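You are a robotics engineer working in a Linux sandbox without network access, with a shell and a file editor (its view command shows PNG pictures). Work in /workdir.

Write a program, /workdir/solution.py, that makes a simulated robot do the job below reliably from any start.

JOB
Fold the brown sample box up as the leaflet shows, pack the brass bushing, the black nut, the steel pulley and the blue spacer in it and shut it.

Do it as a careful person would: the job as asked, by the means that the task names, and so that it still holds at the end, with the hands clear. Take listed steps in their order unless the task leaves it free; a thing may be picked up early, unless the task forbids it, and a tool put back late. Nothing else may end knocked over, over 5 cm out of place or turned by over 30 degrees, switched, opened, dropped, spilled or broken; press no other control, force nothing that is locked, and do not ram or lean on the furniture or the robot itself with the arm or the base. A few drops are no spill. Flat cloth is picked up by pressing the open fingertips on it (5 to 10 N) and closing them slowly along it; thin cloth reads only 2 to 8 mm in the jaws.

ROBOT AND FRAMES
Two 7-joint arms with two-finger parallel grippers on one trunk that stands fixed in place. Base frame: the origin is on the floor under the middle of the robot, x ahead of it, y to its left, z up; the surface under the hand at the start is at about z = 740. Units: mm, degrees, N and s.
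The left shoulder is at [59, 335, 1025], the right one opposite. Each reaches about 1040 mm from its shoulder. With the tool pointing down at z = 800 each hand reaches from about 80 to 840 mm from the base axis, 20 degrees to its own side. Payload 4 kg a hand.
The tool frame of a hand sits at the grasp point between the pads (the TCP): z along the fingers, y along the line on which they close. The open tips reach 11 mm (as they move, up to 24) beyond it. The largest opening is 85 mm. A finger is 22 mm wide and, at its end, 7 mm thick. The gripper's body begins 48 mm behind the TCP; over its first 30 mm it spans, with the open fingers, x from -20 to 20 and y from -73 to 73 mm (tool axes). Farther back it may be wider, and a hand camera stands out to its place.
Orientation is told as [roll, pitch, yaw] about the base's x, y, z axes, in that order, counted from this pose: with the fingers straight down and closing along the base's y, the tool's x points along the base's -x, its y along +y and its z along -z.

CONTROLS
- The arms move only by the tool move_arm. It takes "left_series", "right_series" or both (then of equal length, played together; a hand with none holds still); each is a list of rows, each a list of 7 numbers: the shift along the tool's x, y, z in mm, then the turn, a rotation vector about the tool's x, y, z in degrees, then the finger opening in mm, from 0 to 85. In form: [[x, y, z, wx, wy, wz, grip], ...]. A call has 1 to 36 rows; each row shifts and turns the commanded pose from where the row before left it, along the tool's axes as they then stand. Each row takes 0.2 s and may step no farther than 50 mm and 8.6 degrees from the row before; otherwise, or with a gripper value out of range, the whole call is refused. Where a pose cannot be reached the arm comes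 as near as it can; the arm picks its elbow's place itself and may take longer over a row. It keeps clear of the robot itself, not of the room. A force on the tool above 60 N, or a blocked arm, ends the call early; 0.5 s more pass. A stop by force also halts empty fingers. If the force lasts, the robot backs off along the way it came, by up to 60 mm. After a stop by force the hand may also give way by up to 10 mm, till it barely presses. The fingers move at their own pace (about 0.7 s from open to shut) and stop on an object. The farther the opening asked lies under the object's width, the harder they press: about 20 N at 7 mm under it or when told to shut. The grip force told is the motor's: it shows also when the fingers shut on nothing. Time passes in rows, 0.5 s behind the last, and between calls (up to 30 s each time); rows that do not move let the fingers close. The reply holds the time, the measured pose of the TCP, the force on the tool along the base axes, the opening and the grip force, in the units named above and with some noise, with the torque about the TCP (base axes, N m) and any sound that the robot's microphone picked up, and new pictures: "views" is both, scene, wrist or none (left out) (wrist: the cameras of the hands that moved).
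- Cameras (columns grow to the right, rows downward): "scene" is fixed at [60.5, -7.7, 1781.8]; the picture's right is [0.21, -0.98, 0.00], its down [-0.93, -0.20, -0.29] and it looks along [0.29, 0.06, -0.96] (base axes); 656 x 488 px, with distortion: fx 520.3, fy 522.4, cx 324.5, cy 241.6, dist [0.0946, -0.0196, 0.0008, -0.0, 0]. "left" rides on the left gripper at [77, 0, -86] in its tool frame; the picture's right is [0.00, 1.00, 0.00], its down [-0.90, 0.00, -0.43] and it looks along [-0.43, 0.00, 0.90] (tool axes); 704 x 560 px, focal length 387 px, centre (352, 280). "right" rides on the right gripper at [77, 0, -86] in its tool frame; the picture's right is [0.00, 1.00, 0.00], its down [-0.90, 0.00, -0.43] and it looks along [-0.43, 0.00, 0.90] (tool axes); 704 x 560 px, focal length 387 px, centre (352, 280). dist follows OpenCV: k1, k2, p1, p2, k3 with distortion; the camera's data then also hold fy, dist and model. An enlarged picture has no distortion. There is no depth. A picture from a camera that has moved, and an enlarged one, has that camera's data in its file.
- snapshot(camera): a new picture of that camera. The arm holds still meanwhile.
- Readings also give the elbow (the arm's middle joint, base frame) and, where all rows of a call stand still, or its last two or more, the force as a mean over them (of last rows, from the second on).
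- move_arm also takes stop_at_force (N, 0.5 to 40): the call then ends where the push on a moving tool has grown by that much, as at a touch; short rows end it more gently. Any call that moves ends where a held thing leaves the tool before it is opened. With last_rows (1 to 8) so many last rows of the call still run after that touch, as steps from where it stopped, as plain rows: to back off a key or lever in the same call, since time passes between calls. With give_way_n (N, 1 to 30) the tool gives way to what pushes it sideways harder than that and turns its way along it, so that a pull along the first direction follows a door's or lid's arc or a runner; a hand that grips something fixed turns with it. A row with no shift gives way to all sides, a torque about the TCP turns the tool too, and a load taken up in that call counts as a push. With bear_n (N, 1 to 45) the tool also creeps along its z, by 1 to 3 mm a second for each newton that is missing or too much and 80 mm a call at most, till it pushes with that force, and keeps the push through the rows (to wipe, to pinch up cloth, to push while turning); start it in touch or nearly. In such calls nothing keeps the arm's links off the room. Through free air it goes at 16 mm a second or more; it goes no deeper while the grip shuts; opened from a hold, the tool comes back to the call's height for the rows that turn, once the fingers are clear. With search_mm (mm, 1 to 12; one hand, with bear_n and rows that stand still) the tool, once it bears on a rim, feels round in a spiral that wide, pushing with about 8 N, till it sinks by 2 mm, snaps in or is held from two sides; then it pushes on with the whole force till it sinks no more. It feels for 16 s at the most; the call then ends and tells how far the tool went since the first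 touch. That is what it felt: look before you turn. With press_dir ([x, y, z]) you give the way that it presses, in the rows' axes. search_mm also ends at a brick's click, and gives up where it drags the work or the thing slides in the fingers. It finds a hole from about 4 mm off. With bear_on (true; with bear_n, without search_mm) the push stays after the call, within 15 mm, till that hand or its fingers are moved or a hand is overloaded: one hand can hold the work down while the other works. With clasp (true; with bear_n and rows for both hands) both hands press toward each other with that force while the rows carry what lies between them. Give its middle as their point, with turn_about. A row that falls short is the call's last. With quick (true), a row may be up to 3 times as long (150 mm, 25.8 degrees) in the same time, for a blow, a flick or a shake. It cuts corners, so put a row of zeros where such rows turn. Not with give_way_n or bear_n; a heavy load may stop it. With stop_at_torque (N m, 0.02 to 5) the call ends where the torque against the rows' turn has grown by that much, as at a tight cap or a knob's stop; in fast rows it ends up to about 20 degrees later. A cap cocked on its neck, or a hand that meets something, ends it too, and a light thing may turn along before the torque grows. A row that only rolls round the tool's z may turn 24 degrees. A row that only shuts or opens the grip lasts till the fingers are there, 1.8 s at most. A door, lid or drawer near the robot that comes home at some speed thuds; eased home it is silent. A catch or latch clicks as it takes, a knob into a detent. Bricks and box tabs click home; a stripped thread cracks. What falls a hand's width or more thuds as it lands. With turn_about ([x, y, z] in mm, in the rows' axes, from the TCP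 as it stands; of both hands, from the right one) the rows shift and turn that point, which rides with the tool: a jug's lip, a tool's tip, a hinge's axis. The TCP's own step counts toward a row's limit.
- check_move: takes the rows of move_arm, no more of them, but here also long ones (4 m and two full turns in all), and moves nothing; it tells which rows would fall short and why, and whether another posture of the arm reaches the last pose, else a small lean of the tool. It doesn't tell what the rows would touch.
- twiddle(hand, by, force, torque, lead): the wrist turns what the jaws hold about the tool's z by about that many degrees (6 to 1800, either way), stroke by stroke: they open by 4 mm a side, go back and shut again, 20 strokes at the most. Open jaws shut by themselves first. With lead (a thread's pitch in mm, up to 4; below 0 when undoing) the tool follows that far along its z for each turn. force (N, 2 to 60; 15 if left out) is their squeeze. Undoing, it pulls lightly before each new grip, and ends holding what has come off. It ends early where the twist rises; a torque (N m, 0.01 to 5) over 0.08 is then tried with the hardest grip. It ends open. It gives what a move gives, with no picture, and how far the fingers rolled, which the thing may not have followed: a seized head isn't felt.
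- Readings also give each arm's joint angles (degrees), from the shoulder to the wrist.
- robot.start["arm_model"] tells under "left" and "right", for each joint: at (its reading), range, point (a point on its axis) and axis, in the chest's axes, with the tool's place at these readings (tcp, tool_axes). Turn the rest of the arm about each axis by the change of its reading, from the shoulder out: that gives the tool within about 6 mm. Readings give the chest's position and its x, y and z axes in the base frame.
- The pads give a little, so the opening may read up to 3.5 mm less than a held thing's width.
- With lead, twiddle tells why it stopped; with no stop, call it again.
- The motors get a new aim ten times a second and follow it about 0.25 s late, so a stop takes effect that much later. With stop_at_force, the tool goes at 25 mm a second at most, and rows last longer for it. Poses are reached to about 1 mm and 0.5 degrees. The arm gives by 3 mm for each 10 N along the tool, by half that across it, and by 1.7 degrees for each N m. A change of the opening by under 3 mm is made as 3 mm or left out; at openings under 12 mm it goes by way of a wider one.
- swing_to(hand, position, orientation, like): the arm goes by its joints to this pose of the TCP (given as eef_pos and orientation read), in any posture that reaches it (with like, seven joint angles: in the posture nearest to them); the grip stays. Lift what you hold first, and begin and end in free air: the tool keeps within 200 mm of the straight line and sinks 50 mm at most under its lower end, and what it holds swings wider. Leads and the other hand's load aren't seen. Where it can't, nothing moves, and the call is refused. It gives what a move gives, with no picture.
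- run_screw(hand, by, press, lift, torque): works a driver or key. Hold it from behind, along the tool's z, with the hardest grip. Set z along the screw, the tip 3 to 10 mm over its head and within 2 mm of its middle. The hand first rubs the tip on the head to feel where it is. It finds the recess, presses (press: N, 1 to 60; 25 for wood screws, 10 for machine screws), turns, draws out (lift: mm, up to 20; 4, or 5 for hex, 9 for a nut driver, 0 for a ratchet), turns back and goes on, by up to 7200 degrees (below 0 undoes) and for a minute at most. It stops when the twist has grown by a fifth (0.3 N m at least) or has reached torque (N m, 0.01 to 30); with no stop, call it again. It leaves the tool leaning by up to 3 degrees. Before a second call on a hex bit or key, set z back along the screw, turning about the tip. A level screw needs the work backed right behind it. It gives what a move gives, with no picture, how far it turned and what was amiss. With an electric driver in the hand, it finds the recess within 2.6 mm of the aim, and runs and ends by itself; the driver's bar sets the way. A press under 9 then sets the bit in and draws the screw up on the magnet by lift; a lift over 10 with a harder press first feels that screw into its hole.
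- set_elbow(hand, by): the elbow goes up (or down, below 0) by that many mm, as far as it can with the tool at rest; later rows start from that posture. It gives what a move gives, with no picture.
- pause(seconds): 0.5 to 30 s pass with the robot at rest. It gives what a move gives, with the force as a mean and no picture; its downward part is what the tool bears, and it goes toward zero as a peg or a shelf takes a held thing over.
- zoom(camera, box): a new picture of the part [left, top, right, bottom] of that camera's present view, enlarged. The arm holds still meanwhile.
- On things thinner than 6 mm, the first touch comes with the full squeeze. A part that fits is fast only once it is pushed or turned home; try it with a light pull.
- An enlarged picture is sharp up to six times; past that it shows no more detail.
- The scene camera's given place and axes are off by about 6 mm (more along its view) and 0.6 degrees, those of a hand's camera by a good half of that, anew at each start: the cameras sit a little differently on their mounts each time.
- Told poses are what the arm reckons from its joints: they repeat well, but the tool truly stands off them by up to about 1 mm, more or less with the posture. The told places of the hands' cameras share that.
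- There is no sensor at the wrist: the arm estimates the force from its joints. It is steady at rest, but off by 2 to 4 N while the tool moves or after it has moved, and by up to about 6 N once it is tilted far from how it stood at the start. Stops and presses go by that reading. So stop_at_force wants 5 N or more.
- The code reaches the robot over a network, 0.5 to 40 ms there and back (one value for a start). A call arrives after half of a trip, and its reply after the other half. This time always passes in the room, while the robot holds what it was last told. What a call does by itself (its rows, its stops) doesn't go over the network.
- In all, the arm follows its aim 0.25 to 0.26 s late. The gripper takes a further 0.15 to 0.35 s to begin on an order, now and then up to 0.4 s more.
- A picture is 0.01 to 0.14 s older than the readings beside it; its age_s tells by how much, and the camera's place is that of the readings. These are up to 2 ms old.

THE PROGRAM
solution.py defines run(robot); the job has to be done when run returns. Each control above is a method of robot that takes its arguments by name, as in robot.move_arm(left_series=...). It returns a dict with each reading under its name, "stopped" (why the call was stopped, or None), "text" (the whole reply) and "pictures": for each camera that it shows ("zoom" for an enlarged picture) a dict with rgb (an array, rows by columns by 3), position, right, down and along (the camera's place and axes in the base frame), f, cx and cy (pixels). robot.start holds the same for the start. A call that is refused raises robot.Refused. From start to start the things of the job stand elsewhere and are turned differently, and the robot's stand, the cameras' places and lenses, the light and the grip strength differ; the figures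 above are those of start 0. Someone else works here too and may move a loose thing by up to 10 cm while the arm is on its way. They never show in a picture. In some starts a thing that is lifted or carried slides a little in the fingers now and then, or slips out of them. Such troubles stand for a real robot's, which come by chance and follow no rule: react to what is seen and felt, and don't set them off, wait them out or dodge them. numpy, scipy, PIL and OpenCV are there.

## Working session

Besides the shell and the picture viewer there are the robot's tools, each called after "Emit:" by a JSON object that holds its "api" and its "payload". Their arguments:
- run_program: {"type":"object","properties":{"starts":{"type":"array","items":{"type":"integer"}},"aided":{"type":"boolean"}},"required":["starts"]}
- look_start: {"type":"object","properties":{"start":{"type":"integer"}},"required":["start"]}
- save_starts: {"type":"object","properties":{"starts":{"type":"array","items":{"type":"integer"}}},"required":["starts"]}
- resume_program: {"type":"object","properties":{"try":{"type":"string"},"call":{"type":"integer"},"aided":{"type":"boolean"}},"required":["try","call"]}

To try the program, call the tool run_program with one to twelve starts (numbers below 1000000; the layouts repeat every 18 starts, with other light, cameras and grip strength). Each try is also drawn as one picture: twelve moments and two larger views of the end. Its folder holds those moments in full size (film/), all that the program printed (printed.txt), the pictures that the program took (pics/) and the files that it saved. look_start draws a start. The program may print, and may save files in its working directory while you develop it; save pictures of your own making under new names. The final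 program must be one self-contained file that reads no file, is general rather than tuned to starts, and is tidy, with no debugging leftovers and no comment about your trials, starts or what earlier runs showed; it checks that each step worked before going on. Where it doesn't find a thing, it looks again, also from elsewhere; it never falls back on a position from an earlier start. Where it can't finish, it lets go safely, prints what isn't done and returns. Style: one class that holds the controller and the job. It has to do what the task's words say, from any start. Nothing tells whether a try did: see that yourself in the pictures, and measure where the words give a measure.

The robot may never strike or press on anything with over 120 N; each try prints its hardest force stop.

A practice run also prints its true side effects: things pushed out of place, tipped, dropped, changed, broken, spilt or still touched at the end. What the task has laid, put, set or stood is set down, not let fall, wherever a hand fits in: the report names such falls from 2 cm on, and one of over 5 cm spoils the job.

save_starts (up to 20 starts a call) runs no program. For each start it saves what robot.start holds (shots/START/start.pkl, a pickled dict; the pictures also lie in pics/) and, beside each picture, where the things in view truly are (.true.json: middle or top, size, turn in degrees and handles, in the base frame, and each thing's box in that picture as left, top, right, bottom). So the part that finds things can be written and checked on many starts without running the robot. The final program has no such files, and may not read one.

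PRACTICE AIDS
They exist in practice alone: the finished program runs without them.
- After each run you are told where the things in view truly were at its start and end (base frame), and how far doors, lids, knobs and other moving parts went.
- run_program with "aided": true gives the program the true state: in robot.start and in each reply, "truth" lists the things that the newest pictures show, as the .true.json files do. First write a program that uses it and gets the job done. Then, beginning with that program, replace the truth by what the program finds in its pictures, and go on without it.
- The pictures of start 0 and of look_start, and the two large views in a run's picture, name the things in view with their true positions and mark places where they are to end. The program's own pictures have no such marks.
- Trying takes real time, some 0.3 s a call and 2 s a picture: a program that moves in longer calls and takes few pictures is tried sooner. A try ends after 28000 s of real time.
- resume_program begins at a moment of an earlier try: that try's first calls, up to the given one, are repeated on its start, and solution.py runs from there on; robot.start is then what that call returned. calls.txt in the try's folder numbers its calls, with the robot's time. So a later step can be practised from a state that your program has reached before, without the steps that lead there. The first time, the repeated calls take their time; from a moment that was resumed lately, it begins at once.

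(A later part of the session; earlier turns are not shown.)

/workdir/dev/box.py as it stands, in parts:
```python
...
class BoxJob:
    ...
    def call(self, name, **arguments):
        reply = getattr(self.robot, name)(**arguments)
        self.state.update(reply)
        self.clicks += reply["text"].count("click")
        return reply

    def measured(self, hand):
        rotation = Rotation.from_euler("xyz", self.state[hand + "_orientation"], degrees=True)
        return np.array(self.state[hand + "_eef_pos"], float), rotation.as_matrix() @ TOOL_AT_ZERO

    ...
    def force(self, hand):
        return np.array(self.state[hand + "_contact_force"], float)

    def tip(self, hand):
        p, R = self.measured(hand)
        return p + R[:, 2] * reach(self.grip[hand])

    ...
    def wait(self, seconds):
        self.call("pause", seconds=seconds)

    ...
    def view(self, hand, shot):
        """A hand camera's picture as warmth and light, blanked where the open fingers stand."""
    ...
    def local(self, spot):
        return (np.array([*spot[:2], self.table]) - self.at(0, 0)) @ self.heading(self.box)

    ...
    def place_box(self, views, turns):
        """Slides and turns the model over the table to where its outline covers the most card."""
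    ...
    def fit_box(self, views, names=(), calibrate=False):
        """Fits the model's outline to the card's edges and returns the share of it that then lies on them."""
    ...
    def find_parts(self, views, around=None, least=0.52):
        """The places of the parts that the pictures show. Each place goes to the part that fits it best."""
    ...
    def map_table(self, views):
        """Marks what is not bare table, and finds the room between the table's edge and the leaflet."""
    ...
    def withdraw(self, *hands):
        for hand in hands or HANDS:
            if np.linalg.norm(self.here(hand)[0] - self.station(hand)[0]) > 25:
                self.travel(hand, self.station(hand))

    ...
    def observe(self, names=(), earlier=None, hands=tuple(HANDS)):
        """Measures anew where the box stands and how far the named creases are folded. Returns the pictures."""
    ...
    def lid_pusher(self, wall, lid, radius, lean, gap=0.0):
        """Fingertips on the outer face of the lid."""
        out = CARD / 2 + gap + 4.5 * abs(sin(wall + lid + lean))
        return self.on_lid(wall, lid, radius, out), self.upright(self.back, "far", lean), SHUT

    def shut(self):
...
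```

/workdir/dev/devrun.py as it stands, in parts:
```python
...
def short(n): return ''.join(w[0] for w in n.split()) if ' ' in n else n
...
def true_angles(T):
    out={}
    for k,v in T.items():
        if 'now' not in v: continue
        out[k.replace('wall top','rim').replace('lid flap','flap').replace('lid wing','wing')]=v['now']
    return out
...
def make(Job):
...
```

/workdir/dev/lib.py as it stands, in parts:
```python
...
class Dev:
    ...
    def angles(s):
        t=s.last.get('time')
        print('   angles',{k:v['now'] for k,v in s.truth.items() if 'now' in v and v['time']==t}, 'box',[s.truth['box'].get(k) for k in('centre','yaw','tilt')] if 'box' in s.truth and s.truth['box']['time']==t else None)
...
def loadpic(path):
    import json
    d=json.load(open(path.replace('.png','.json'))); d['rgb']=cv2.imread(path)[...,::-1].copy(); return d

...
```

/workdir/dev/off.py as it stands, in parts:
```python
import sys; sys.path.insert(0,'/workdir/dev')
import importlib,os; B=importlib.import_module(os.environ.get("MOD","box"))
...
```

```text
truly, at the start (base frame, mm): brown sample box middle [398.0, 67.0, 741.0], turned 153.0 degrees; brass bushing middle [356.0, 457.0, 750.0], turned 89.0 degrees; brown sample box inside top [397.0, 66.0, 743.0], turned 153.0 degrees; black nut middle [428.0, 307.0, 748.0], turned 138.0 degrees; steel pulley middle [579.0, -226.0, 749.0], turned 157.0 degrees; blue spacer middle [393.0, -310.0, 749.0], turned 96.0 degrees; brown sample box inner wall middle [469.0, 205.0, 741.0], turned to 0.0 degrees (shut 90.0, open 0.0); brown sample box wall top middle [456.0, 181.0, 741.0], turned to -0.0 degrees (shut 90.0, open 0.0); brown sample box front wall middle [444.0, 157.0, 741.0], turned to -0.0 degrees (shut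 90.0, open 0.0); brown sample box right front ear middle [351.0, 207.0, 741.0], turned to -0.0 degrees (shut 90.0, open 0.0); brown sample box left front ear middle [538.0, 110.0, 741.0], turned to -0.0 degrees (shut 90.0, open 0.0); leaflet middle [690.0, 98.0, 873.0], turned -92.0 degrees; brown sample box left back ear middle [445.0, -70.0, 741.0], turned to 0.0 degrees (shut 90.0, open 0.0); brown sample box left lid wing middle [391.0, -153.0, 741.0], turned to 0.0 degrees (shut 90.0, open 0.0); brown sample box right side middle [304.0, 116.0, 741.0], turned to -0.0 degrees (shut 90.0, open 0.0); brown sample box back wall middle [351.0, -22.0, 741.0], turned to -0.0 degrees (shut 90.0, open 0.0)
truly, at the end (base frame, mm): brown sample box wall top middle [397.0, 108.0, 790.0], turned to 87.1 degrees (shut 90.0, open 0.0); brown sample box lid flap middle [397.0, 100.0, 773.0], turned to 88.1 degrees (shut 90.0, open 0.0); brown sample box front wall middle [397.0, 111.0, 766.0], turned to 89.4 degrees (shut 90.0, open 0.0); brown sample box inner wall middle [397.0, 104.0, 766.0], turned to 92.1 degrees (shut 90.0, open 0.0); brown sample box lid middle [394.0, 27.0, 791.0], turned to 91.4 degrees (shut 90.0, open 0.0); brown sample box right lid wing middle [318.0, 34.0, 773.0], turned to 93.0 degrees (shut 90.0, open 0.0); brown sample box right side middle [313.0, 38.0, 766.0], turned to 90.2 degrees (shut 90.0, open 0.0); brown sample box left lid wing middle [469.0, 28.0, 773.0], turned to 95.1 degrees (shut 90.0, open 0.0); brown sample box left side middle [475.0, 31.0, 766.0], turned to 90.3 degrees (shut 90.0, open 0.0); brown sample box back wall middle [391.0, -43.0, 766.0], turned to 87.4 degrees (shut 90.0, open 0.0); leaflet middle [690.0,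 98.0, 873.0], turned -92.0 degrees
truly, parts that move: brown sample box inner wall turns from 90 (shut) to 0 (open) degrees: 0 at the start, -0.7 to 101.6 on the way, 92.1 at the end; brown sample box wall top turns from 90 (shut) to 0 (open) degrees: -0 at the start, -0 to 98.5 on the way, 87.1 at the end; brown sample box front wall turns from 90 (shut) to 0 (open) degrees: -0 at the start, -0 to 90.6 on the way, 89.4 at the end; brown sample box right front ear turns from 90 (shut) to 0 (open) degrees: -0 at the start, -75.6 to 157 on the way, 89.6 at the end; brown sample box left front ear turns from 90 (shut) to 0 (open) degrees: -0 at the start, -75 to 156.9 on the way, 89.6 at the end; brown sample box left back ear turns from 90 (shut) to 0 (open) degrees: 0 at the start, -75 to 159.2 on the way, 91.1 at the end; brown sample box left lid wing turns from 90 (shut) to 0 (open) degrees: 0 at the start, 0 to 162.6 on the way, 95.1 at the end; brown sample box right side turns from 90 (shut) to 0 (open) degrees: -0 at the start, -0 to 159.9 on the way, 90.2 at the end
Interrupted while packing part 3: the steel pulley is not in the fingers
The box is folded, packed and shut.

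start 55: the program ran to its end; ended at 1203 s after 532 calls; force stops 0; side effects: none; picture: runs/068_start55/film.png
truly, at the start (base frame, mm): brown sample box middle [494.0, 105.0, 741.0], turned -177.0 degrees; brass bushing middle [532.0, 310.0, 750.0], turned -109.0 degrees; brown sample box inside top [494.0, 104.0, 743.0], turned -177.0 degrees; black nut middle [418.0, 312.0, 748.0], turned -1.0 degrees; steel pulley middle [374.0, -336.0, 749.0], turned -69.0 degrees; blue spacer middle [512.0, -312.0, 749.0], turned 151.0 degrees; brown sample box inner wall middle [487.0, 260.0, 741.0], turned to 0.0 degrees (shut 90.0, open 0.0); brown sample box wall top middle [488.0, 233.0, 741.0], turned to -0.0 degrees (shut 90.0, open 0.0); brown sample box front wall middle [489.0, 206.0, 741.0], turned to -0.0 degrees (shut 90.0, open 0.0); brown sample box right front ear middle [384.0, 202.0, 741.0], turned to -0.0 degrees (shut 90.0, open 0.0); brown sample box left front ear middle [595.0, 213.0, 741.0], turned to -0.0 degrees (shut 90.0, open 0.0); brown sample box right lid wing middle [408.0, -98.0, 741.0], turned to 0.0 degrees (shut 90.0, open 0.0); brown sample box lid flap middle [508.0, -182.0, 741.0], turned to 0.0 degrees (shut 90.0, open 0.0); brown sample box lid middle [503.0, -91.0, 741.0], turned to 0.0 degrees (shut 90.0, open 0.0); brown sample box right side middle [389.0, 100.0, 741.0], turned to -0.0 degrees (shut 90.0, open 0.0); brown sample box left side middle [600.0, 110.0, 741.0], turned to -0.0 degrees (shut 90.0, open 0.0)
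truly, at the end (base frame, mm): brown sample box wall top middle [443.0, 103.0, 790.0], turned to 86.7 degrees (shut 90.0, open 0.0); brown sample box lid flap middle [443.0, 95.0, 775.0], turned to 88.7 degrees (shut 90.0, open 0.0); brown sample box front wall middle [443.0, 106.0, 766.0], turned to 89.4 degrees (shut 90.0, open 0.0); brown sample box inner wall middle [443.0, 99.0, 766.0], turned to 92.4 degrees (shut 90.0, open 0.0); brown sample box lid middle [446.0, 22.0, 792.0], turned to 90.6 degrees (shut 90.0, open 0.0); brown sample box right lid wing middle [370.0, 23.0, 774.0], turned to 92.7 degrees (shut 90.0, open 0.0); brown sample box right side middle [364.0, 27.0, 766.0], turned to 90.2 degrees (shut 90.0, open 0.0); brown sample box left lid wing middle [521.0, 28.0, 774.0], turned to 94.2 degrees (shut 90.0, open 0.0); brown sample box left side middle [527.0, 32.0, 766.0], turned to 90.2 degrees (shut 90.0, open 0.0); brown sample box right back ear middle [394.0, -45.0, 765.0], turned to 90.9 degrees (shut 90.0, open 0.0); brown sample box back wall middle [448.0, -48.0, 766.0], turned to 87.3 degrees (shut 90.0, open 0.0); leaflet middle [767.0, -4.0, 873.0], turned -93.0 degrees; blue hose plug middle [408.0, -599.0, 748.0], turned 180.0 degrees; black hose plug middle [364.0, -599.0, 748.0], turned 180.0 degrees
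truly, parts that move: brown sample box inner wall turns from 90 (shut) to 0 (open) degrees: 0 at the start, -0.7 to 100.6 on the way, 92.4 at the end; brown sample box wall top turns from 90 (shut) to 0 (open) degrees: -0 at the start, -0 to 97.2 on the way, 86.7 at the end; brown sample box front wall turns from 90 (shut) to 0 (open) degrees: -0 at the start, -0 to 90.6 on the way, 89.4 at the end; brown sample box right front ear turns from 90 (shut) to 0 (open) degrees: -0 at the start, -75.5 to 157.8 on the way, 89.6 at the end; brown sample box left front ear turns from 90 (shut) to 0 (open) degrees: -0 at the start, -75 to 157.2 on the way, 89.6 at the end; brown sample box right lid wing turns from 90 (shut) to 0 (open) degrees: 0 at the start, 0 to 157.4 on the way, 92.7 at the end; brown sample box lid flap turns from 90 (shut) to 0 (open) degrees: 0 at the start, 0 to 142.6 on the way, 88.7 at the end; brown sample box lid turns from 90 (shut) to 0 (open) degrees: 0 at the start, -0.1 to 92.1 on the way, 90.6 at the end
Interrupted while setting the blue spacer aside: it has moved
Interrupted while packing part 2: the black nut is not in the fingers
Interrupted while packing part 4: it has moved
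The box is folded, packed and shut.

start 56: the program ran to its end; ended at 1233 s after 537 calls; force stops 1, the hardest at 60 N; side effects: none; picture: runs/068_start56/film.png
truly, at the start (base frame, mm): brown sample box middle [401.0, -33.0, 741.0], turned 172.0 degrees; brass bushing middle [296.0, 250.0, 750.0], turned -139.0 degrees; brown sample box inside top [401.0, -34.0, 743.0], turned 172.0 degrees; black nut middle [458.0, 258.0, 748.0], turned -18.0 degrees; steel pulley middle [514.0, -327.0, 749.0], turned 147.0 degrees; blue spacer middle [470.0, -452.0, 749.0], turned -40.0 degrees; leaflet middle [656.0, 48.0, 873.0], turned -89.0 degrees; brown sample box left front ear middle [520.0, 54.0, 741.0], turned to -0.0 degrees (shut 90.0, open 0.0); brown sample box inner wall middle [423.0, 121.0, 741.0], turned to 0.0 degrees (shut 90.0, open 0.0); brown sample box wall top middle [419.0, 94.0, 741.0], turned to -0.0 degrees (shut 90.0, open 0.0); brown sample box front wall middle [415.0, 67.0, 741.0], turned to -0.0 degrees (shut 90.0, open 0.0); brown sample box left lid wing middle [469.0, -243.0, 741.0], turned to 0.0 degrees (shut 90.0, open 0.0); brown sample box left side middle [506.0, -47.0, 741.0], turned to -0.0 degrees (shut 90.0, open 0.0); brown sample box lid flap middle [362.0, -317.0, 741.0], turned to 0.0 degrees (shut 90.0, open 0.0); brown sample box lid middle [375.0, -227.0, 741.0], turned to 0.0 degrees (shut 90.0, open 0.0); brown sample box right front ear middle [311.0, 83.0, 741.0], turned to -0.0 degrees (shut 90.0, open 0.0)
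truly, at the end (base frame, mm): brown sample box wall top middle [365.0, 115.0, 790.0], turned to 85.9 degrees (shut 90.0, open 0.0); brown sample box lid flap middle [365.0, 106.0, 774.0], turned to 88.3 degrees (shut 90.0, open 0.0); brown sample box front wall middle [365.0, 118.0, 766.0], turned to 89.4 degrees (shut 90.0, open 0.0); brown sample box inner wall middle [365.0, 111.0, 766.0], turned to 93.2 degrees (shut 90.0, open 0.0); brown sample box lid middle [366.0, 34.0, 791.0], turned to 91.1 degrees (shut 90.0, open 0.0); brown sample box right lid wing middle [290.0, 37.0, 773.0], turned to 92.8 degrees (shut 90.0, open 0.0); brown sample box right side middle [284.0, 40.0, 766.0], turned to 90.3 degrees (shut 90.0, open 0.0); brown sample box left lid wing middle [441.0, 38.0, 773.0], turned to 94.0 degrees (shut 90.0, open 0.0); brown sample box left side middle [447.0, 42.0, 766.0], turned to 90.3 degrees (shut 90.0, open 0.0); brown sample box back wall middle [367.0, -37.0, 766.0], turned to 87.4 degrees (shut 90.0, open 0.0); leaflet middle [656.0, 48.0, 873.0], turned -89.0 degrees
truly, parts that move: brown sample box left front ear turns from 90 (shut) to 0 (open) degrees: -0 at the start, -75.6 to 157.8 on the way, 89.6 at the end; brown sample box inner wall turns from 90 (shut) to 0 (open) degrees: 0 at the start, -0.8 to 107.6 on the way, 93.2 at the end; brown sample box wall top turns from 90 (shut) to 0 (open) degrees: -0 at the start, -0 to 97.3 on the way, 85.9 at the end; brown sample box front wall turns from 90 (shut) to 0 (open) degrees: -0 at the start, -0.1 to 90.7 on the way, 89.4 at the end; brown sample box left lid wing turns from 90 (shut) to 0 (open) degrees: 0 at the start, 0 to 159.6 on the way, 94 at the end; brown sample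 box left side turns from 90 (shut) to 0 (open) degrees: -0 at the start, -0 to 159.9 on the way, 90.3 at the end; brown sample box lid flap turns from 90 (shut) to 0 (open) degrees: 0 at the start, 0 to 141.3 on the way, 88.3 at the end; brown sample box lid turns from 90 (shut) to 0 (open) degrees: 0 at the start, -0.2 to 92 on the way, 91.1 at the end
Interrupted while folding the near side: stopped in row 4 (left hand): the force on the tool passed its limit at 60 N (the readings are from after the stop); the commanded pose is now the measured one
Interrupted while packing part 1: the brass bushing is not in the fingers
The box is folded, packed and shut.

start 57: the program ran to its end; ended at 1106 s after 472 calls; force stops 0; side effects: none; picture: runs/068_start57/film.png
truly, at the start (base frame, mm): brown sample box middle [385.0, 141.0, 741.0], turned 5.0 degrees; brass bushing middle [518.0, 502.0, 750.0], turned -176.0 degrees; brown sample box inside top [385.0, 142.0, 743.0], turned 5.0 degrees; black nut middle [575.0, 376.0, 748.0], turned -138.0 degrees; steel pulley middle [382.0, -255.0, 749.0], turned 53.0 degrees; blue spacer middle [620.0, 88.0, 749.0], turned -141.0 degrees; brown sample box inner wall middle [397.0, -14.0, 741.0], turned to 0.0 degrees (shut 90.0, open 0.0); brown sample box wall top middle [395.0, 13.0, 741.0], turned to -0.0 degrees (shut 90.0, open 0.0); brown sample box right front ear middle [498.0, 47.0, 741.0], turned to -0.0 degrees (shut 90.0, open 0.0); brown sample box front wall middle [393.0, 40.0, 741.0], turned to -0.0 degrees (shut 90.0, open 0.0); brown sample box left front ear middle [288.0, 30.0, 741.0], turned to -0.0 degrees (shut 90.0, open 0.0); brown sample box right side middle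 [490.0, 149.0, 741.0], turned to -0.0 degrees (shut 90.0, open 0.0); brown sample box right lid wing middle [464.0, 347.0, 741.0], turned to 0.0 degrees (shut 90.0, open 0.0); brown sample box lid flap middle [362.0, 427.0, 741.0], turned to 0.0 degrees (shut 90.0, open 0.0); brown sample box left side middle [280.0, 132.0, 741.0], turned to -0.0 degrees (shut 90.0, open 0.0); brown sample box lid middle [370.0, 336.0, 741.0], turned to 0.0 degrees (shut 90.0, open 0.0)
truly, at the end (base frame, mm): brown sample box wall top middle [457.0, -112.0, 790.0], turned to 87.5 degrees (shut 90.0, open 0.0); brown sample box lid flap middle [458.0, -104.0, 773.0], turned to 88.1 degrees (shut 90.0, open 0.0); brown sample box front wall middle [457.0, -116.0, 766.0], turned to 89.4 degrees (shut 90.0, open 0.0); brown sample box inner wall middle [458.0, -109.0, 766.0], turned to 91.6 degrees (shut 90.0, open 0.0); brown sample box lid middle [458.0, -32.0, 791.0], turned to 91.3 degrees (shut 90.0, open 0.0); brown sample box left lid wing middle [382.0, -34.0, 773.0], turned to 91.4 degrees (shut 90.0, open 0.0); brown sample box left side middle [377.0, -38.0, 766.0], turned to 90.3 degrees (shut 90.0, open 0.0); brown sample box right lid wing middle [534.0, -36.0, 773.0], turned to 93.9 degrees (shut 90.0, open 0.0); brown sample box right side middle [540.0, -40.0, 766.0], turned to 90.1 degrees (shut 90.0, open 0.0); brown sample box back wall middle [459.0, 39.0, 766.0], turned to 87.3 degrees (shut 90.0, open 0.0); blue hose plug middle [408.0, -499.0, 748.0], turned 180.0 degrees; black hose plug middle [364.0, -499.0, 748.0], turned 180.0 degrees; green hose plug middle [452.0, -499.0, 748.0], turned 180.0 degrees; red hose plug middle [320.0, -499.0, 748.0], turned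 180.0 degrees; leaflet middle [795.0, 111.0, 873.0], turned -86.0 degrees
truly, parts that move: brown sample box inner wall turns from 90 (shut) to 0 (open) degrees: 0 at the start, -0.8 to 100.4 on the way, 91.6 at the end; brown sample box wall top turns from 90 (shut) to 0 (open) degrees: -0 at the start, -0.1 to 98.3 on the way, 87.5 at the end; brown sample box right front ear turns from 90 (shut) to 0 (open) degrees: -0 at the start, -74.2 to 156.1 on the way, 89.6 at the end; brown sample box front wall turns from 90 (shut) to 0 (open) degrees: -0 at the start, -0 to 90.7 on the way, 89.4 at the end; brown sample box left front ear turns from 90 (shut) to 0 (open) degrees: -0 at the start, -76 to 160.3 on the way, 89.6 at the end; brown sample box right side turns from 90 (shut) to 0 (open) degrees: -0 at the start, -0 to 159.5 on the way, 90.1 at the end; brown sample box right lid wing turns from 90 (shut) to 0 (open) degrees: 0 at the start, 0 to 159.2 on the way, 93.9 at the end; brown sample box lid flap turns from 90 (shut) to 0 (open) degrees: 0 at the start, 0 to 140 on the way, 88.1 at the end
The box is folded, packed and shut.

start 58: the program ran to its end; ended at 1349 s after 598 calls; force stops 1, the hardest at 60 N; side effects: none; picture: runs/068_start58/film.png
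truly, at the start (base frame, mm): brown sample box middle [392.0, 86.0, 741.0], turned -158.0 degrees; brass bushing middle [513.0, 325.0, 750.0], turned -24.0 degrees; brown sample box inside top [392.0, 85.0, 743.0], turned -158.0 degrees; black nut middle [653.0, 337.0, 748.0], turned -118.0 degrees; steel pulley middle [331.0, -243.0, 749.0], turned 119.0 degrees; blue spacer middle [578.0, -343.0, 749.0], turned -118.0 degrees; brown sample box lid flap middle [500.0, -180.0, 741.0], turned to 0.0 degrees (shut 90.0, open 0.0); brown sample box lid middle [466.0, -96.0, 741.0], turned to 0.0 degrees (shut 90.0, open 0.0); brown sample box left lid wing middle [555.0, -63.0, 741.0], turned to 0.0 degrees (shut 90.0, open 0.0); brown sample box right lid wing middle [378.0, -134.0, 741.0], turned to 0.0 degrees (shut 90.0, open 0.0); leaflet middle [710.0, 13.0, 873.0], turned -94.0 degrees; brown sample box back wall middle [430.0, -7.0, 741.0], turned to -0.0 degrees (shut 90.0, open 0.0); brown sample box left back ear middle [527.0, 33.0, 741.0], turned to 0.0 degrees (shut 90.0, open 0.0); brown sample box left front ear middle [451.0, 221.0, 741.0], turned to -0.0 degrees (shut 90.0, open 0.0); brown sample box left side middle [490.0, 126.0, 741.0], turned to -0.0 degrees (shut 90.0, open 0.0); brown sample box right back ear middle [332.0, -46.0, 741.0], turned to 0.0 degrees (shut 90.0, open 0.0)
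truly, at the end (base frame, mm): brown sample box wall top middle [394.0, 106.0, 790.0], turned to 87.1 degrees (shut 90.0, open 0.0); brown sample box lid flap middle [394.0, 97.0, 773.0], turned to 87.9 degrees (shut 90.0, open 0.0); brown sample box front wall middle [394.0, 109.0, 766.0], turned to 89.4 degrees (shut 90.0, open 0.0); brown sample box inner wall middle [394.0, 102.0, 766.0], turned to 92.1 degrees (shut 90.0, open 0.0); brown sample box lid middle [396.0, 25.0, 791.0], turned to 91.5 degrees (shut 90.0, open 0.0); brown sample box right lid wing middle [320.0, 26.0, 773.0], turned to 92.1 degrees (shut 90.0, open 0.0); brown sample box right side middle [315.0, 30.0, 766.0], turned to 90.3 degrees (shut 90.0, open 0.0); brown sample box left lid wing middle [472.0, 30.0, 773.0], turned to 94.0 degrees (shut 90.0, open 0.0); brown sample box left side middle [477.0, 34.0, 766.0], turned to 90.3 degrees (shut 90.0, open 0.0); brown sample box back wall middle [398.0, -46.0, 766.0], turned to 87.4 degrees (shut 90.0, open 0.0); blue hose plug middle [358.0, -549.0, 748.0], turned 180.0 degrees; black hose plug middle [314.0, -549.0, 748.0], turned 180.0 degrees; green hose plug middle [402.0, -549.0, 748.0], turned 180.0 degrees; red hose plug middle [270.0, -549.0, 748.0], turned 180.0 degrees; leaflet middle [710.0, 13.0, 873.0], turned -94.0 degrees
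truly, parts that move: brown sample box lid flap turns from 90 (shut) to 0 (open) degrees: 0 at the start, 0 to 139.6 on the way, 87.9 at the end; brown sample box lid turns from 90 (shut) to 0 (open) degrees: 0 at the start, -0.1 to 92.1 on the way, 91.5 at the end; brown sample box left lid wing turns from 90 (shut) to 0 (open) degrees: 0 at the start, 0 to 159.8 on the way, 94 at the end; brown sample box right lid wing turns from 90 (shut) to 0 (open) degrees: 0 at the start, 0 to 156.6 on the way, 92.1 at the end; brown sample box back wall turns from 90 (shut) to 0 (open) degrees: -0 at the start, -0.1 to 91.2 on the way, 87.4 at the end; brown sample box left back ear turns from 90 (shut) to 0 (open) degrees: 0 at the start, -74 to 160.3 on the way, 90.9 at the end; brown sample box left front ear turns from 90 (shut) to 0 (open) degrees: -0 at the start, -74 to 156.5 on the way, 89.6 at the end; brown sample box left side turns from 90 (shut) to 0 (open) degrees: -0 at the start, -0 to 159.4 on the way, 90.3 at the end
Interrupted while folding the near side: stopped in row 2 (left hand): the force on the tool passed its limit at 60 N (the readings are from after the stop); the commanded pose is now the measured one
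Interrupted while packing part 1: the brass bushing is not in the fingers
Interrupted while packing part 3: the steel pulley is not in the fingers
Interrupted while packing part 3: the steel pulley is not in the fingers
The box is folded, packed and shut.

start 59: the program ran to its end; ended at 1321 s after 600 calls; force stops 0; side effects: none; picture: runs/068_start59/film.png
truly, at the start (base frame, mm): brown sample box middle [501.0, 57.0, 741.0], turned -144.0 degrees; brass bushing middle [489.0, 419.0, 750.0], turned 67.0 degrees; brown sample box inside top [502.0, 55.0, 743.0], turned -144.0 degrees; black nut middle [563.0, 343.0, 748.0], turned -149.0 degrees; steel pulley middle [558.0, -265.0, 749.0], turned -56.0 degrees; blue spacer middle [637.0, -320.0, 749.0], turned 120.0 degrees; brown sample box right lid wing middle [542.0, -160.0, 741.0], turned to 0.0 degrees (shut 90.0, open 0.0); brown sample box right back ear middle [475.0, -86.0, 741.0], turned to 0.0 degrees (shut 90.0, open 0.0); brown sample box left front ear middle [525.0, 202.0, 741.0], turned to -0.0 degrees (shut 90.0, open 0.0); brown sample box lid middle [617.0, -101.0, 741.0], turned to 0.0 degrees (shut 90.0, open 0.0); brown sample box back wall middle [560.0, -24.0, 741.0], turned to -0.0 degrees (shut 90.0, open 0.0); brown sample box lid flap middle [671.0, -174.0, 741.0], turned to 0.0 degrees (shut 90.0, open 0.0); brown sample box left side middle [586.0, 120.0, 741.0], turned to -0.0 degrees (shut 90.0, open 0.0); leaflet middle [798.0, 193.0, 873.0], turned -74.0 degrees; brown sample box inner wall middle [408.0, 182.0, 741.0], turned to 0.0 degrees (shut 90.0, open 0.0); brown sample box wall top middle [424.0, 160.0, 741.0], turned to -0.0 degrees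 (shut 90.0, open 0.0)
truly, at the end (base frame, mm): brown sample box middle [466.0, 39.0, 741.0], turned -178.0 degrees; brown sample box wall top middle [464.0, 112.0, 790.0], turned to 86.0 degrees (shut 90.0, open 0.0); brown sample box lid flap middle [464.0, 104.0, 774.0], turned to 88.4 degrees (shut 90.0, open 0.0); brown sample box front wall middle [464.0, 115.0, 766.0], turned to 89.4 degrees (shut 90.0, open 0.0); brown sample box inner wall middle [464.0, 108.0, 766.0], turned to 93.1 degrees (shut 90.0, open 0.0); brown sample box lid middle [466.0, 31.0, 791.0], turned to 91.0 degrees (shut 90.0, open 0.0); brown sample box right lid wing middle [390.0, 33.0, 773.0], turned to 91.9 degrees (shut 90.0, open 0.0); brown sample box right side middle [385.0, 36.0, 766.0], turned to 90.4 degrees (shut 90.0, open 0.0); brown sample box left lid wing middle [542.0, 37.0, 773.0], turned to 94.7 degrees (shut 90.0, open 0.0); brown sample box left side middle [547.0, 41.0, 766.0], turned to 90.3 degrees (shut 90.0, open 0.0); brown sample box back wall middle [468.0, -39.0, 766.0], turned to 87.4 degrees (shut 90.0, open 0.0); red hose plug middle [420.0, -549.0, 748.0], turned -180.0 degrees; black hose plug middle [464.0, -549.0, 748.0], turned -180.0 degrees; leaflet middle [798.0, 193.0, 873.0], turned -74.0 degrees; blue hose plug middle [508.0, -549.0, 748.0], turned -180.0 degrees; green hose plug middle [552.0, -549.0, 748.0], turned -180.0 degrees
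truly, parts that move: brown sample box right lid wing turns from 90 (shut) to 0 (open) degrees: 0 at the start, 0 to 156.1 on the way, 91.9 at the end; brown sample box right back ear turns from 90 (shut) to 0 (open) degrees: 0 at the start, -74.7 to 165.7 on the way, 91.4 at the end; brown sample box left front ear turns from 90 (shut) to 0 (open) degrees: -0 at the start, -74.4 to 156.9 on the way, 89.6 at the end; brown sample box lid turns from 90 (shut) to 0 (open) degrees: 0 at the start, -0.1 to 92.1 on the way, 91 at the end; brown sample box back wall turns from 90 (shut) to 0 (open) degrees: -0 at the start, -0.1 to 91.1 on the way, 87.4 at the end; brown sample box lid flap turns from 90 (shut) to 0 (open) degrees: 0 at the start, 0 to 142.7 on the way, 88.4 at the end; brown sample box left side turns from 90 (shut) to 0 (open) degrees: -0 at the start, -0 to 159.6 on the way, 90.3 at the end; brown sample box inner wall turns from 90 (shut) to 0 (open) degrees: 0 at the start, -0.6 to 108.4 on the way, 93.1 at the end
Interrupted while setting the blue spacer aside: the blue spacer is not in the fingers
Interrupted while setting the blue spacer aside: the blue spacer is not in the fingers
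The box is folded, packed and shut.
```

```bash
cd /workdir; ls runs/068_start50/film; ls runs/068_start50/pics | grep png | tail -12 | tr '\n' ' '; tail -45 runs/068_start50/calls.txt | tr '\n' ';'
```

```text
00_0s.png
01_55s.png
02_92s.png
03_129s.png
04_200s.png
05_288s.png
06_448s.png
07_630s.png
08_829s.png
09_972s.png
10_1137s.png
11_1295s.png
563_right.png 568_left.png 569_right.png 578_right.png 580_right.png 588_left.png 594_right.png 597_left.png 598_right.png 605_left.png 624_left.png 625_right.png 524 1207.4 s snapshot;525 1208.8 s move_arm;526 1210.3 s move_arm;527 1212.5 s move_arm;528 1213.4 s move_arm;529 1215.3 s move_arm;530 1216.2 s move_arm;531 1218.7 s move_arm;532 1218.7 s snapshot;533 1220.0 s move_arm;534 1222.4 s move_arm;535 1223.1 s move_arm;536 1224.8 s move_arm;537 1227.5 s move_arm;538 1227.5 s snapshot;539 1229.0 s move_arm;540 1232.3 s swing_to;541 1232.3 s snapshot;542 1232.4 s snapshot;543 1234.8 s move_arm;544 1241.1 s swing_to;545 1243.0 s move_arm;546 1244.0 s move_arm;547 1245.1 s move_arm;548 1245.8 s move_arm;549 1245.8 s snapshot;550 1247.6 s move_arm;551 1250.1 s swing_to;552 1251.8 s move_arm;553 1259.7 s move_arm;554 1260.6 s move_arm;555 1262.2 s move_arm;556 1264.8 s move_arm;557 1267.1 s move_arm;558 1269.4 s move_arm;559 1271.1 s move_arm;560 1274.0 s move_arm;561 1280.5 s pause;562 1283.2 s move_arm;563 1284.6 s move_arm;564 1287.2 s swing_to;565 1288.8 s move_arm;566 1295.2 s swing_to;567 1295.3 s snapshot;568 1295.3 s snapshot;
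```

View /workdir/runs/068_start50/film.png

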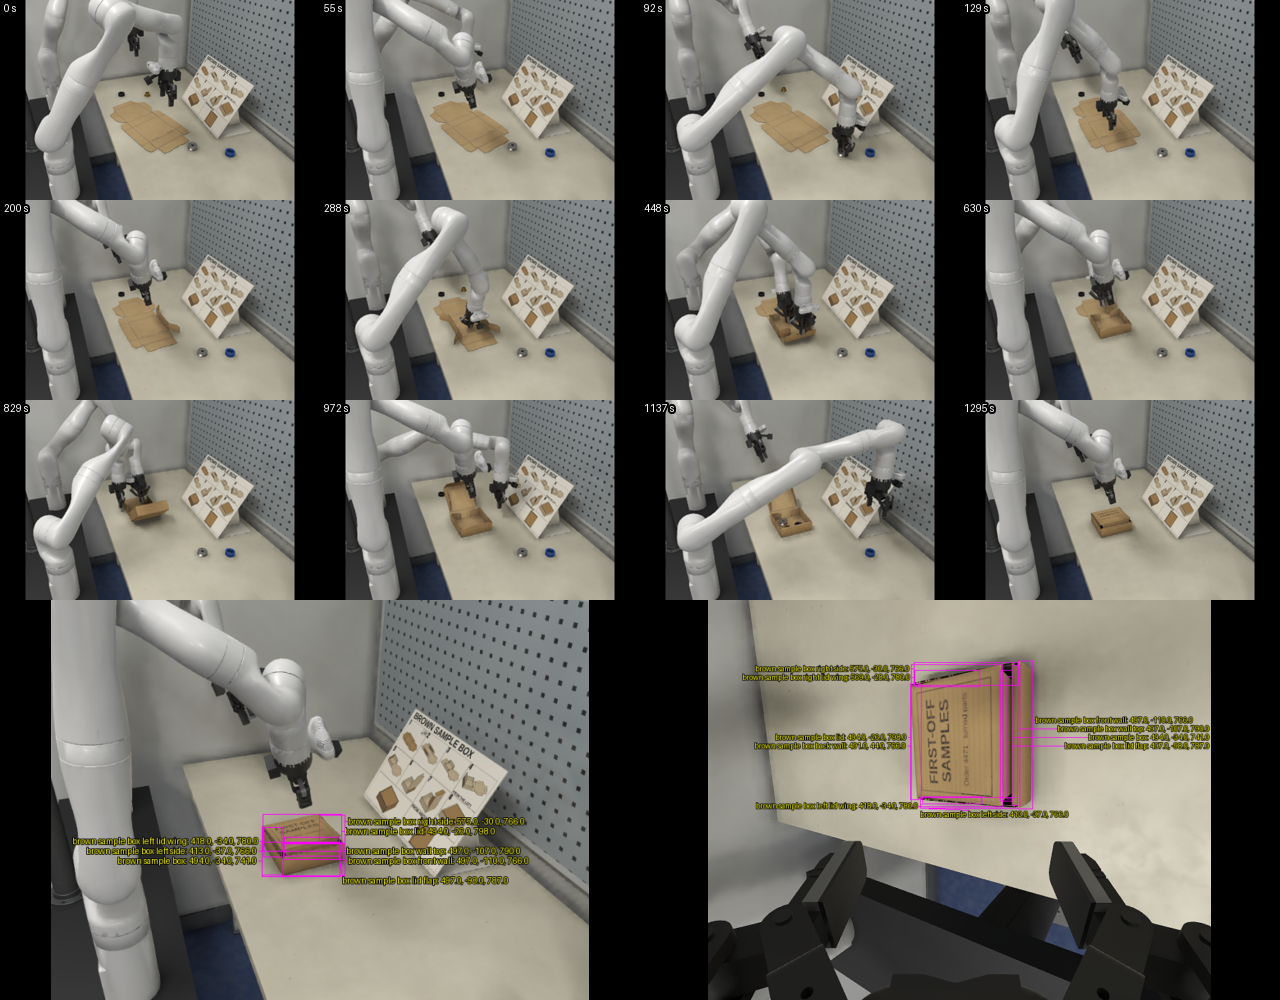

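```bash
cd /workdir; python - <<'E'
import cv2,numpy as np
L=['594_right','597_left','598_right','605_left','624_left','625_right']
I=[cv2.imread(f'runs/068_start50/pics/{l}.png')[:420] for l in L]
cv2.imwrite('pics/a.png',np.vstack([np.hstack(I[:2]),np.hstack(I[2:4]),np.hstack(I[4:])]))
E
```

```text
(no output)
```

View /workdir/pics/a.png

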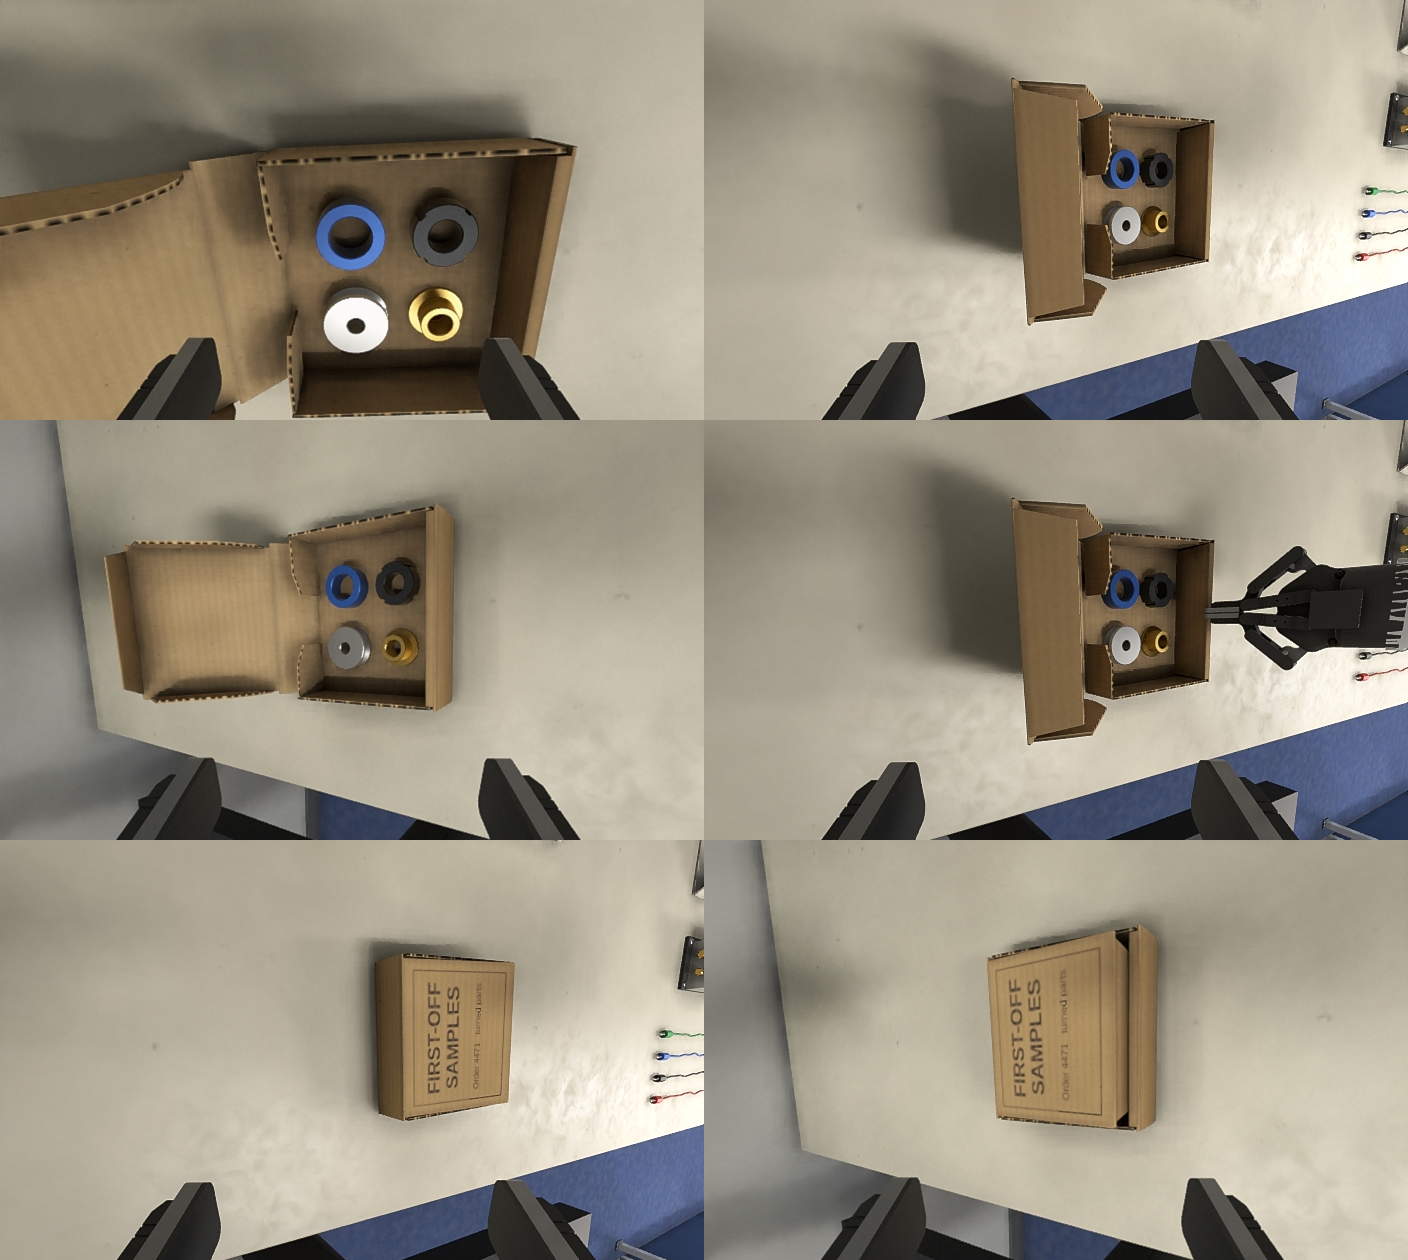

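```bash
cd /workdir; cat > dev/rebuild.py <<'E'
"""rebuilds the job's state of an unaided run from its survey pictures, for resuming"""
import sys; sys.path.insert(0,'/workdir/dev')
import box, devrun, numpy as np, glob
from lib import loadpic
def job(robot,run,**angles):
    j=devrun.make(box.BoxJob)(robot)
    P=sorted(f for f in glob.glob(f'/workdir/runs/{run}/pics/*.png') if '/000_' not in f)[:6]
    keep=j.other_arm; j.other_arm=lambda v,shape: np.zeros(shape,bool)
    V=[j.view(f.split('_')[-1][:-4],loadpic(f)) for f in P]
    j.place_box(V[:4],np.arange(0,360,4.)); j.fit_box(V,calibrate=True); j.parts.update(j.find_parts(V[:4])); j.map_table(V[:4])
    j.other_arm=keep
    j.box.update(j.site); j.box.update({k.replace('_',' '):v for k,v in angles.items()})
    for h in box.HANDS: j.grip[h]=box.OPEN if j.state[h+'_width']>80 else box.SHUT
    return j
TRAY={**{f'{s}_{p}':90. for s in('far','near') for p in('side','front_ear','back_ear')},'front_wall':90.,'rim':90.,'inner_wall':90.}
READY={**TRAY,'back_wall':50.,'lid':0.,'flap':80.,'far_wing':93.,'near_wing':93.}
def show(j,what):
    j.call('snapshot',camera='scene'); A=devrun.true_angles(j.T)
    print(f"{j.calls} t={j.state['time']:.0f} {what}:",*[f'{devrun.short(k)}={v:.1f}' for k,v in A.items() if any(w in k for w in('lid','flap','wing','back wall'))],*[np.round(j.force(h)) for h in box.HANDS])
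E
cat > solution.py <<'E'
import sys; sys.path.insert(0,'/workdir/dev')
import rebuild as RB, box
def run(robot):
    j=RB.job(robot,'068_start50',**RB.READY); j.clicks=1
    j.observe(['back wall','lid','flap','far wing','near wing']); print(j.box)
    mv=j.move
    def move(h,p,*a,**k):
        r=mv(h,p,*a,**k)
        if j.tip(j.back)[2]<900: RB.show(j,h)
        return r
    j.move=move
    j.shut(); j.move=mv
    j.withdraw(); RB.show(j,'clear')
    for _ in range(4): j.wait(20); RB.show(j,'waited')
E
```

```text
(no output)
```

Emit:
{"api": "resume_program", "payload": {"try": "068_start50", "call": 542, "aided": true}}

```text
start 50: the program ran to its end; ended at 1391 s after 49 calls; force stops 0; side effects: none; picture: runs/069_start50/film.png
truly, at the start (base frame, mm): brown sample box middle [499.0, -65.0, 741.0], turned 17.0 degrees; brass bushing middle [579.0, 277.0, 750.0], turned -112.0 degrees; brown sample box inside top [498.0, -63.0, 743.0], turned 17.0 degrees; black nut middle [429.0, 333.0, 748.0], turned -174.0 degrees; steel pulley middle [613.0, -265.0, 749.0], turned -92.0 degrees; blue spacer middle [750.0, -359.0, 749.0], turned 153.0 degrees; brown sample box wall top middle [537.0, -187.0, 741.0], turned to -0.0 degrees (shut 90.0, open 0.0); brown sample box inner wall middle [545.0, -213.0, 741.0], turned to 0.0 degrees (shut 90.0, open 0.0); brown sample box front wall middle [529.0, -161.0, 741.0], turned to -0.0 degrees (shut 90.0, open 0.0); brown sample box left front ear middle [429.0, -194.0, 741.0], turned to -0.0 degrees (shut 90.0, open 0.0); brown sample box right front ear middle [630.0, -131.0, 741.0], turned to -0.0 degrees (shut 90.0, open 0.0); brown sample box left side middle [398.0, -96.0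, 741.0], turned to -0.0 degrees (shut 90.0, open 0.0); brown sample box right side middle [599.0, -33.0, 741.0], turned to -0.0 degrees (shut 90.0, open 0.0); brown sample box lid flap middle [412.0, 209.0, 741.0], turned to 0.0 degrees (shut 90.0, open 0.0); brown sample box right lid wing middle [530.0, 154.0, 741.0], turned to 0.0 degrees (shut 90.0, open 0.0); brown sample box lid middle [440.0, 122.0, 741.0], turned to 0.0 degrees (shut 90.0, open 0.0)
truly, at the end (base frame, mm): brown sample box middle [494.0, -34.0, 741.0], turned 2.0 degrees; brass bushing middle [464.0, -61.0, 753.0], turned -105.0 degrees; brown sample box inside top [494.0, -32.0, 743.0], turned 2.0 degrees; black nut middle [525.0, -58.0, 751.0], turned -173.0 degrees; steel pulley middle [462.0, -5.0, 752.0], turned -92.0 degrees; blue spacer middle [524.0, -1.0, 752.0], turned 164.0 degrees; brown sample box wall top middle [497.0, -107.0, 790.0], turned to 88.4 degrees (shut 90.0, open 0.0); brown sample box left front ear middle [445.0, -109.0, 765.0], turned to 89.6 degrees (shut 90.0, open 0.0); brown sample box lid flap middle [497.0, -99.0, 774.0], turned to 88.3 degrees (shut 90.0, open 0.0); brown sample box front wall middle [497.0, -110.0, 766.0], turned to 89.4 degrees (shut 90.0, open 0.0); brown sample box inner wall middle [497.0, -103.0, 766.0], turned to 90.8 degrees (shut 90.0, open 0.0); brown sample box lid middle [494.0, -26.0, 791.0], turned to 91.1 degrees (shut 90.0, open 0.0); brown sample box left lid wing middle [418.0, -33.0, 773.0], turned to 92.6 degrees (shut 90.0, open 0.0); brown sample box right front ear middle [549.0, -105.0, 765.0], turned to 89.6 degrees (shut 90.0, open 0.0); brown sample box left side middle [413.0, -37.0, 766.0], turned to 90.2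 degrees (shut 90.0, open 0.0); brown sample box right lid wing middle [569.0, -27.0, 773.0], turned to 95.1 degrees (shut 90.0, open 0.0)
truly, parts that move: brown sample box wall top turns from 90 (shut) to 0 (open) degrees: -0 at the start, -0 to 98.3 on the way, 88.4 at the end; brown sample box inner wall turns from 90 (shut) to 0 (open) degrees: 0 at the start, -0.7 to 98.4 on the way, 90.8 at the end; brown sample box front wall turns from 90 (shut) to 0 (open) degrees: -0 at the start, -0 to 90.7 on the way, 89.4 at the end; brown sample box left front ear turns from 90 (shut) to 0 (open) degrees: -0 at the start, -76.5 to 158.4 on the way, 89.6 at the end; brown sample box right front ear turns from 90 (shut) to 0 (open) degrees: -0 at the start, -73.1 to 156.5 on the way, 89.6 at the end; brown sample box left side turns from 90 (shut) to 0 (open) degrees: -0 at the start, -0 to 160.2 on the way, 90.2 at the end; brown sample box right side turns from 90 (shut) to 0 (open) degrees: -0 at the start, -0 to 159.2 on the way, 90.1 at the end; brown sample box lid flap turns from 90 (shut) to 0 (open) degrees: 0 at the start, 0 to 141.5 on the way, 88.3 at the end
0 edge 292.0 far 710.0 site 462.0 [1.29, 1.12, 0.98, 0.93]:  
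6 seen 0.59 bw:56/nan lid:-12/-0 flap:94/83 fw:106/95 nw:88/93: flap=83 lw=93 rim=88 rw=95 lfe=90 fw=89 iw=91 ls=90 rfe=90 err[ 3.5  8.8 -0.3] 
6 seen 0.99 bw:47/nan lid:-4/-0 flap:86/83 fw:97/95 nw:94/93: err[-0.2  0.1 -0.1] 
6 seen 0.59 bw:56/nan lid:-12/-0 flap:94/83 fw:106/95 nw:88/93: err[ 3.5  8.8 -0.3] 
{'x': np.float64(493.6104725949612), 'y': np.float64(-33.583372441983855), 'yaw': np.float64(2.2837713793658088), 'rocked': False, 'floor': 0.0, 'front wall': 90.0, 'rim': 90.0, 'inner wall': 90.0, 'back wall': np.float64(46.82528619348006), 'lid': np.float64(-4.058290128581267), 'flap': np.float64(86.19472781369414), 'far side': 90.0, 'far front ear': 90.0, 'far back ear': 90.0, 'far tab': 0.0, 'far wing': np.float64(97.24862060198966), 'near side': 90.0, 'near front ear': 90.0, 'near back ear': 90.0, 'near tab': 0.0, 'near wing': np.float64(94.29813932385525)}
12 press 7.0 tip -1.1: rs=90 rbe=92 lbe=91  r[-2 -1 11]
17 t=1265 left: flap=83.4 lid=-0.0 rw=95.1 [-2. -1.  1.] [-2. -1. 11.]
19 t=1273 left: lid=38.0 flap=83.3 rw=95.1 lw=92.6 bw=90.6 [-2.  1.  1.] [-1. -0. 11.]
21 t=1274 right: lid=37.9 flap=83.3 rw=95.1 lw=92.6 bw=90.6 [-1. -0.  1.] [0. 0. 0.]
23 t=1275 right: lid=37.8 flap=83.3 rw=95.1 lw=92.6 bw=90.6 [-0. -0.  1.] [ 0. -0.  0.]
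25 t=1278 left: lid=64.1 flap=83.3 rw=95.1 lw=92.6 bw=90.6 [-2.  0.  3.] [ 0. -0.  0.]
27 t=1280 right: flap=95.8 lid=63.3 rw=95.1 lw=92.6 bw=90.6 [-2.  0.  4.] [ 0. -1.  0.]
29 t=1283 left: flap=101.5 lid=74.8 rw=95.1 lw=92.6 bw=90.6 [-1.  2.  4.] [ 0. -1.  0.]
31 t=1284 right: lid=74.9 flap=97.4 rw=95.1 lw=92.6 bw=90.5 [-2.  0.  4.] [0. 0. 0.]
33 t=1288 left: lid=91.7 flap=88.6 rw=95.1 lw=92.6 bw=90.4 [ 0. -1.  1.] [0. 0. 0.]
34 pressed [0.2 0.3 0.4]: lid=92 flap=89 bw=90  
36 t=1297 left: lid=91.1 flap=88.3 bw=87.4 rw=95.1 lw=92.6 [-2. -2.  2.] [0. 0. 0.]
41 t=1309 clear: flap=88.3 lid=91.1 lw=92.6 rw=95.1 [-3. -1.  2.] [ 2. -0.  1.]
43 t=1329 waited: flap=88.3 lid=91.1 lw=92.6 rw=95.1 [-3. -1.  2.] [ 2. -0.  1.]
45 t=1350 waited: flap=88.3 lid=91.1 lw=92.6 rw=95.1 [-3. -1.  2.] [ 2. -0.  1.]
47 t=1370 waited: flap=88.3 lid=91.1 lw=92.6 rw=95.1 [-3. -1.  2.] [ 2. -0.  1.]
49 t=1391 waited: flap=88.3 lid=91.1 lw=92.6 rw=95.1 [-3. -1.  2.] [ 2. -0.  1.]
```

```bash
cd /workdir; cp solution.py dev/stub_shut.py; cat > solution.py <<'E'
import sys; sys.path.insert(0,'/workdir/dev')
import rebuild as RB, box, numpy as np
def run(robot):
    j=RB.job(robot,'068_start50',**RB.READY); j.box.update(x=493.6,y=-33.6,yaw=2.3)
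    RB.show(j,'at last push')
    for h in box.HANDS: print(h,j.local(j.tip(h))[:2],j.tip(h)[2]-j.table,j.measured(h)[1][:,2])
    p=j.lid_pusher(90,93,70+93/4,30)[0]; print('meant',j.local(p)[:2],p[2]-j.table)
E
```

```text
(no output)
```

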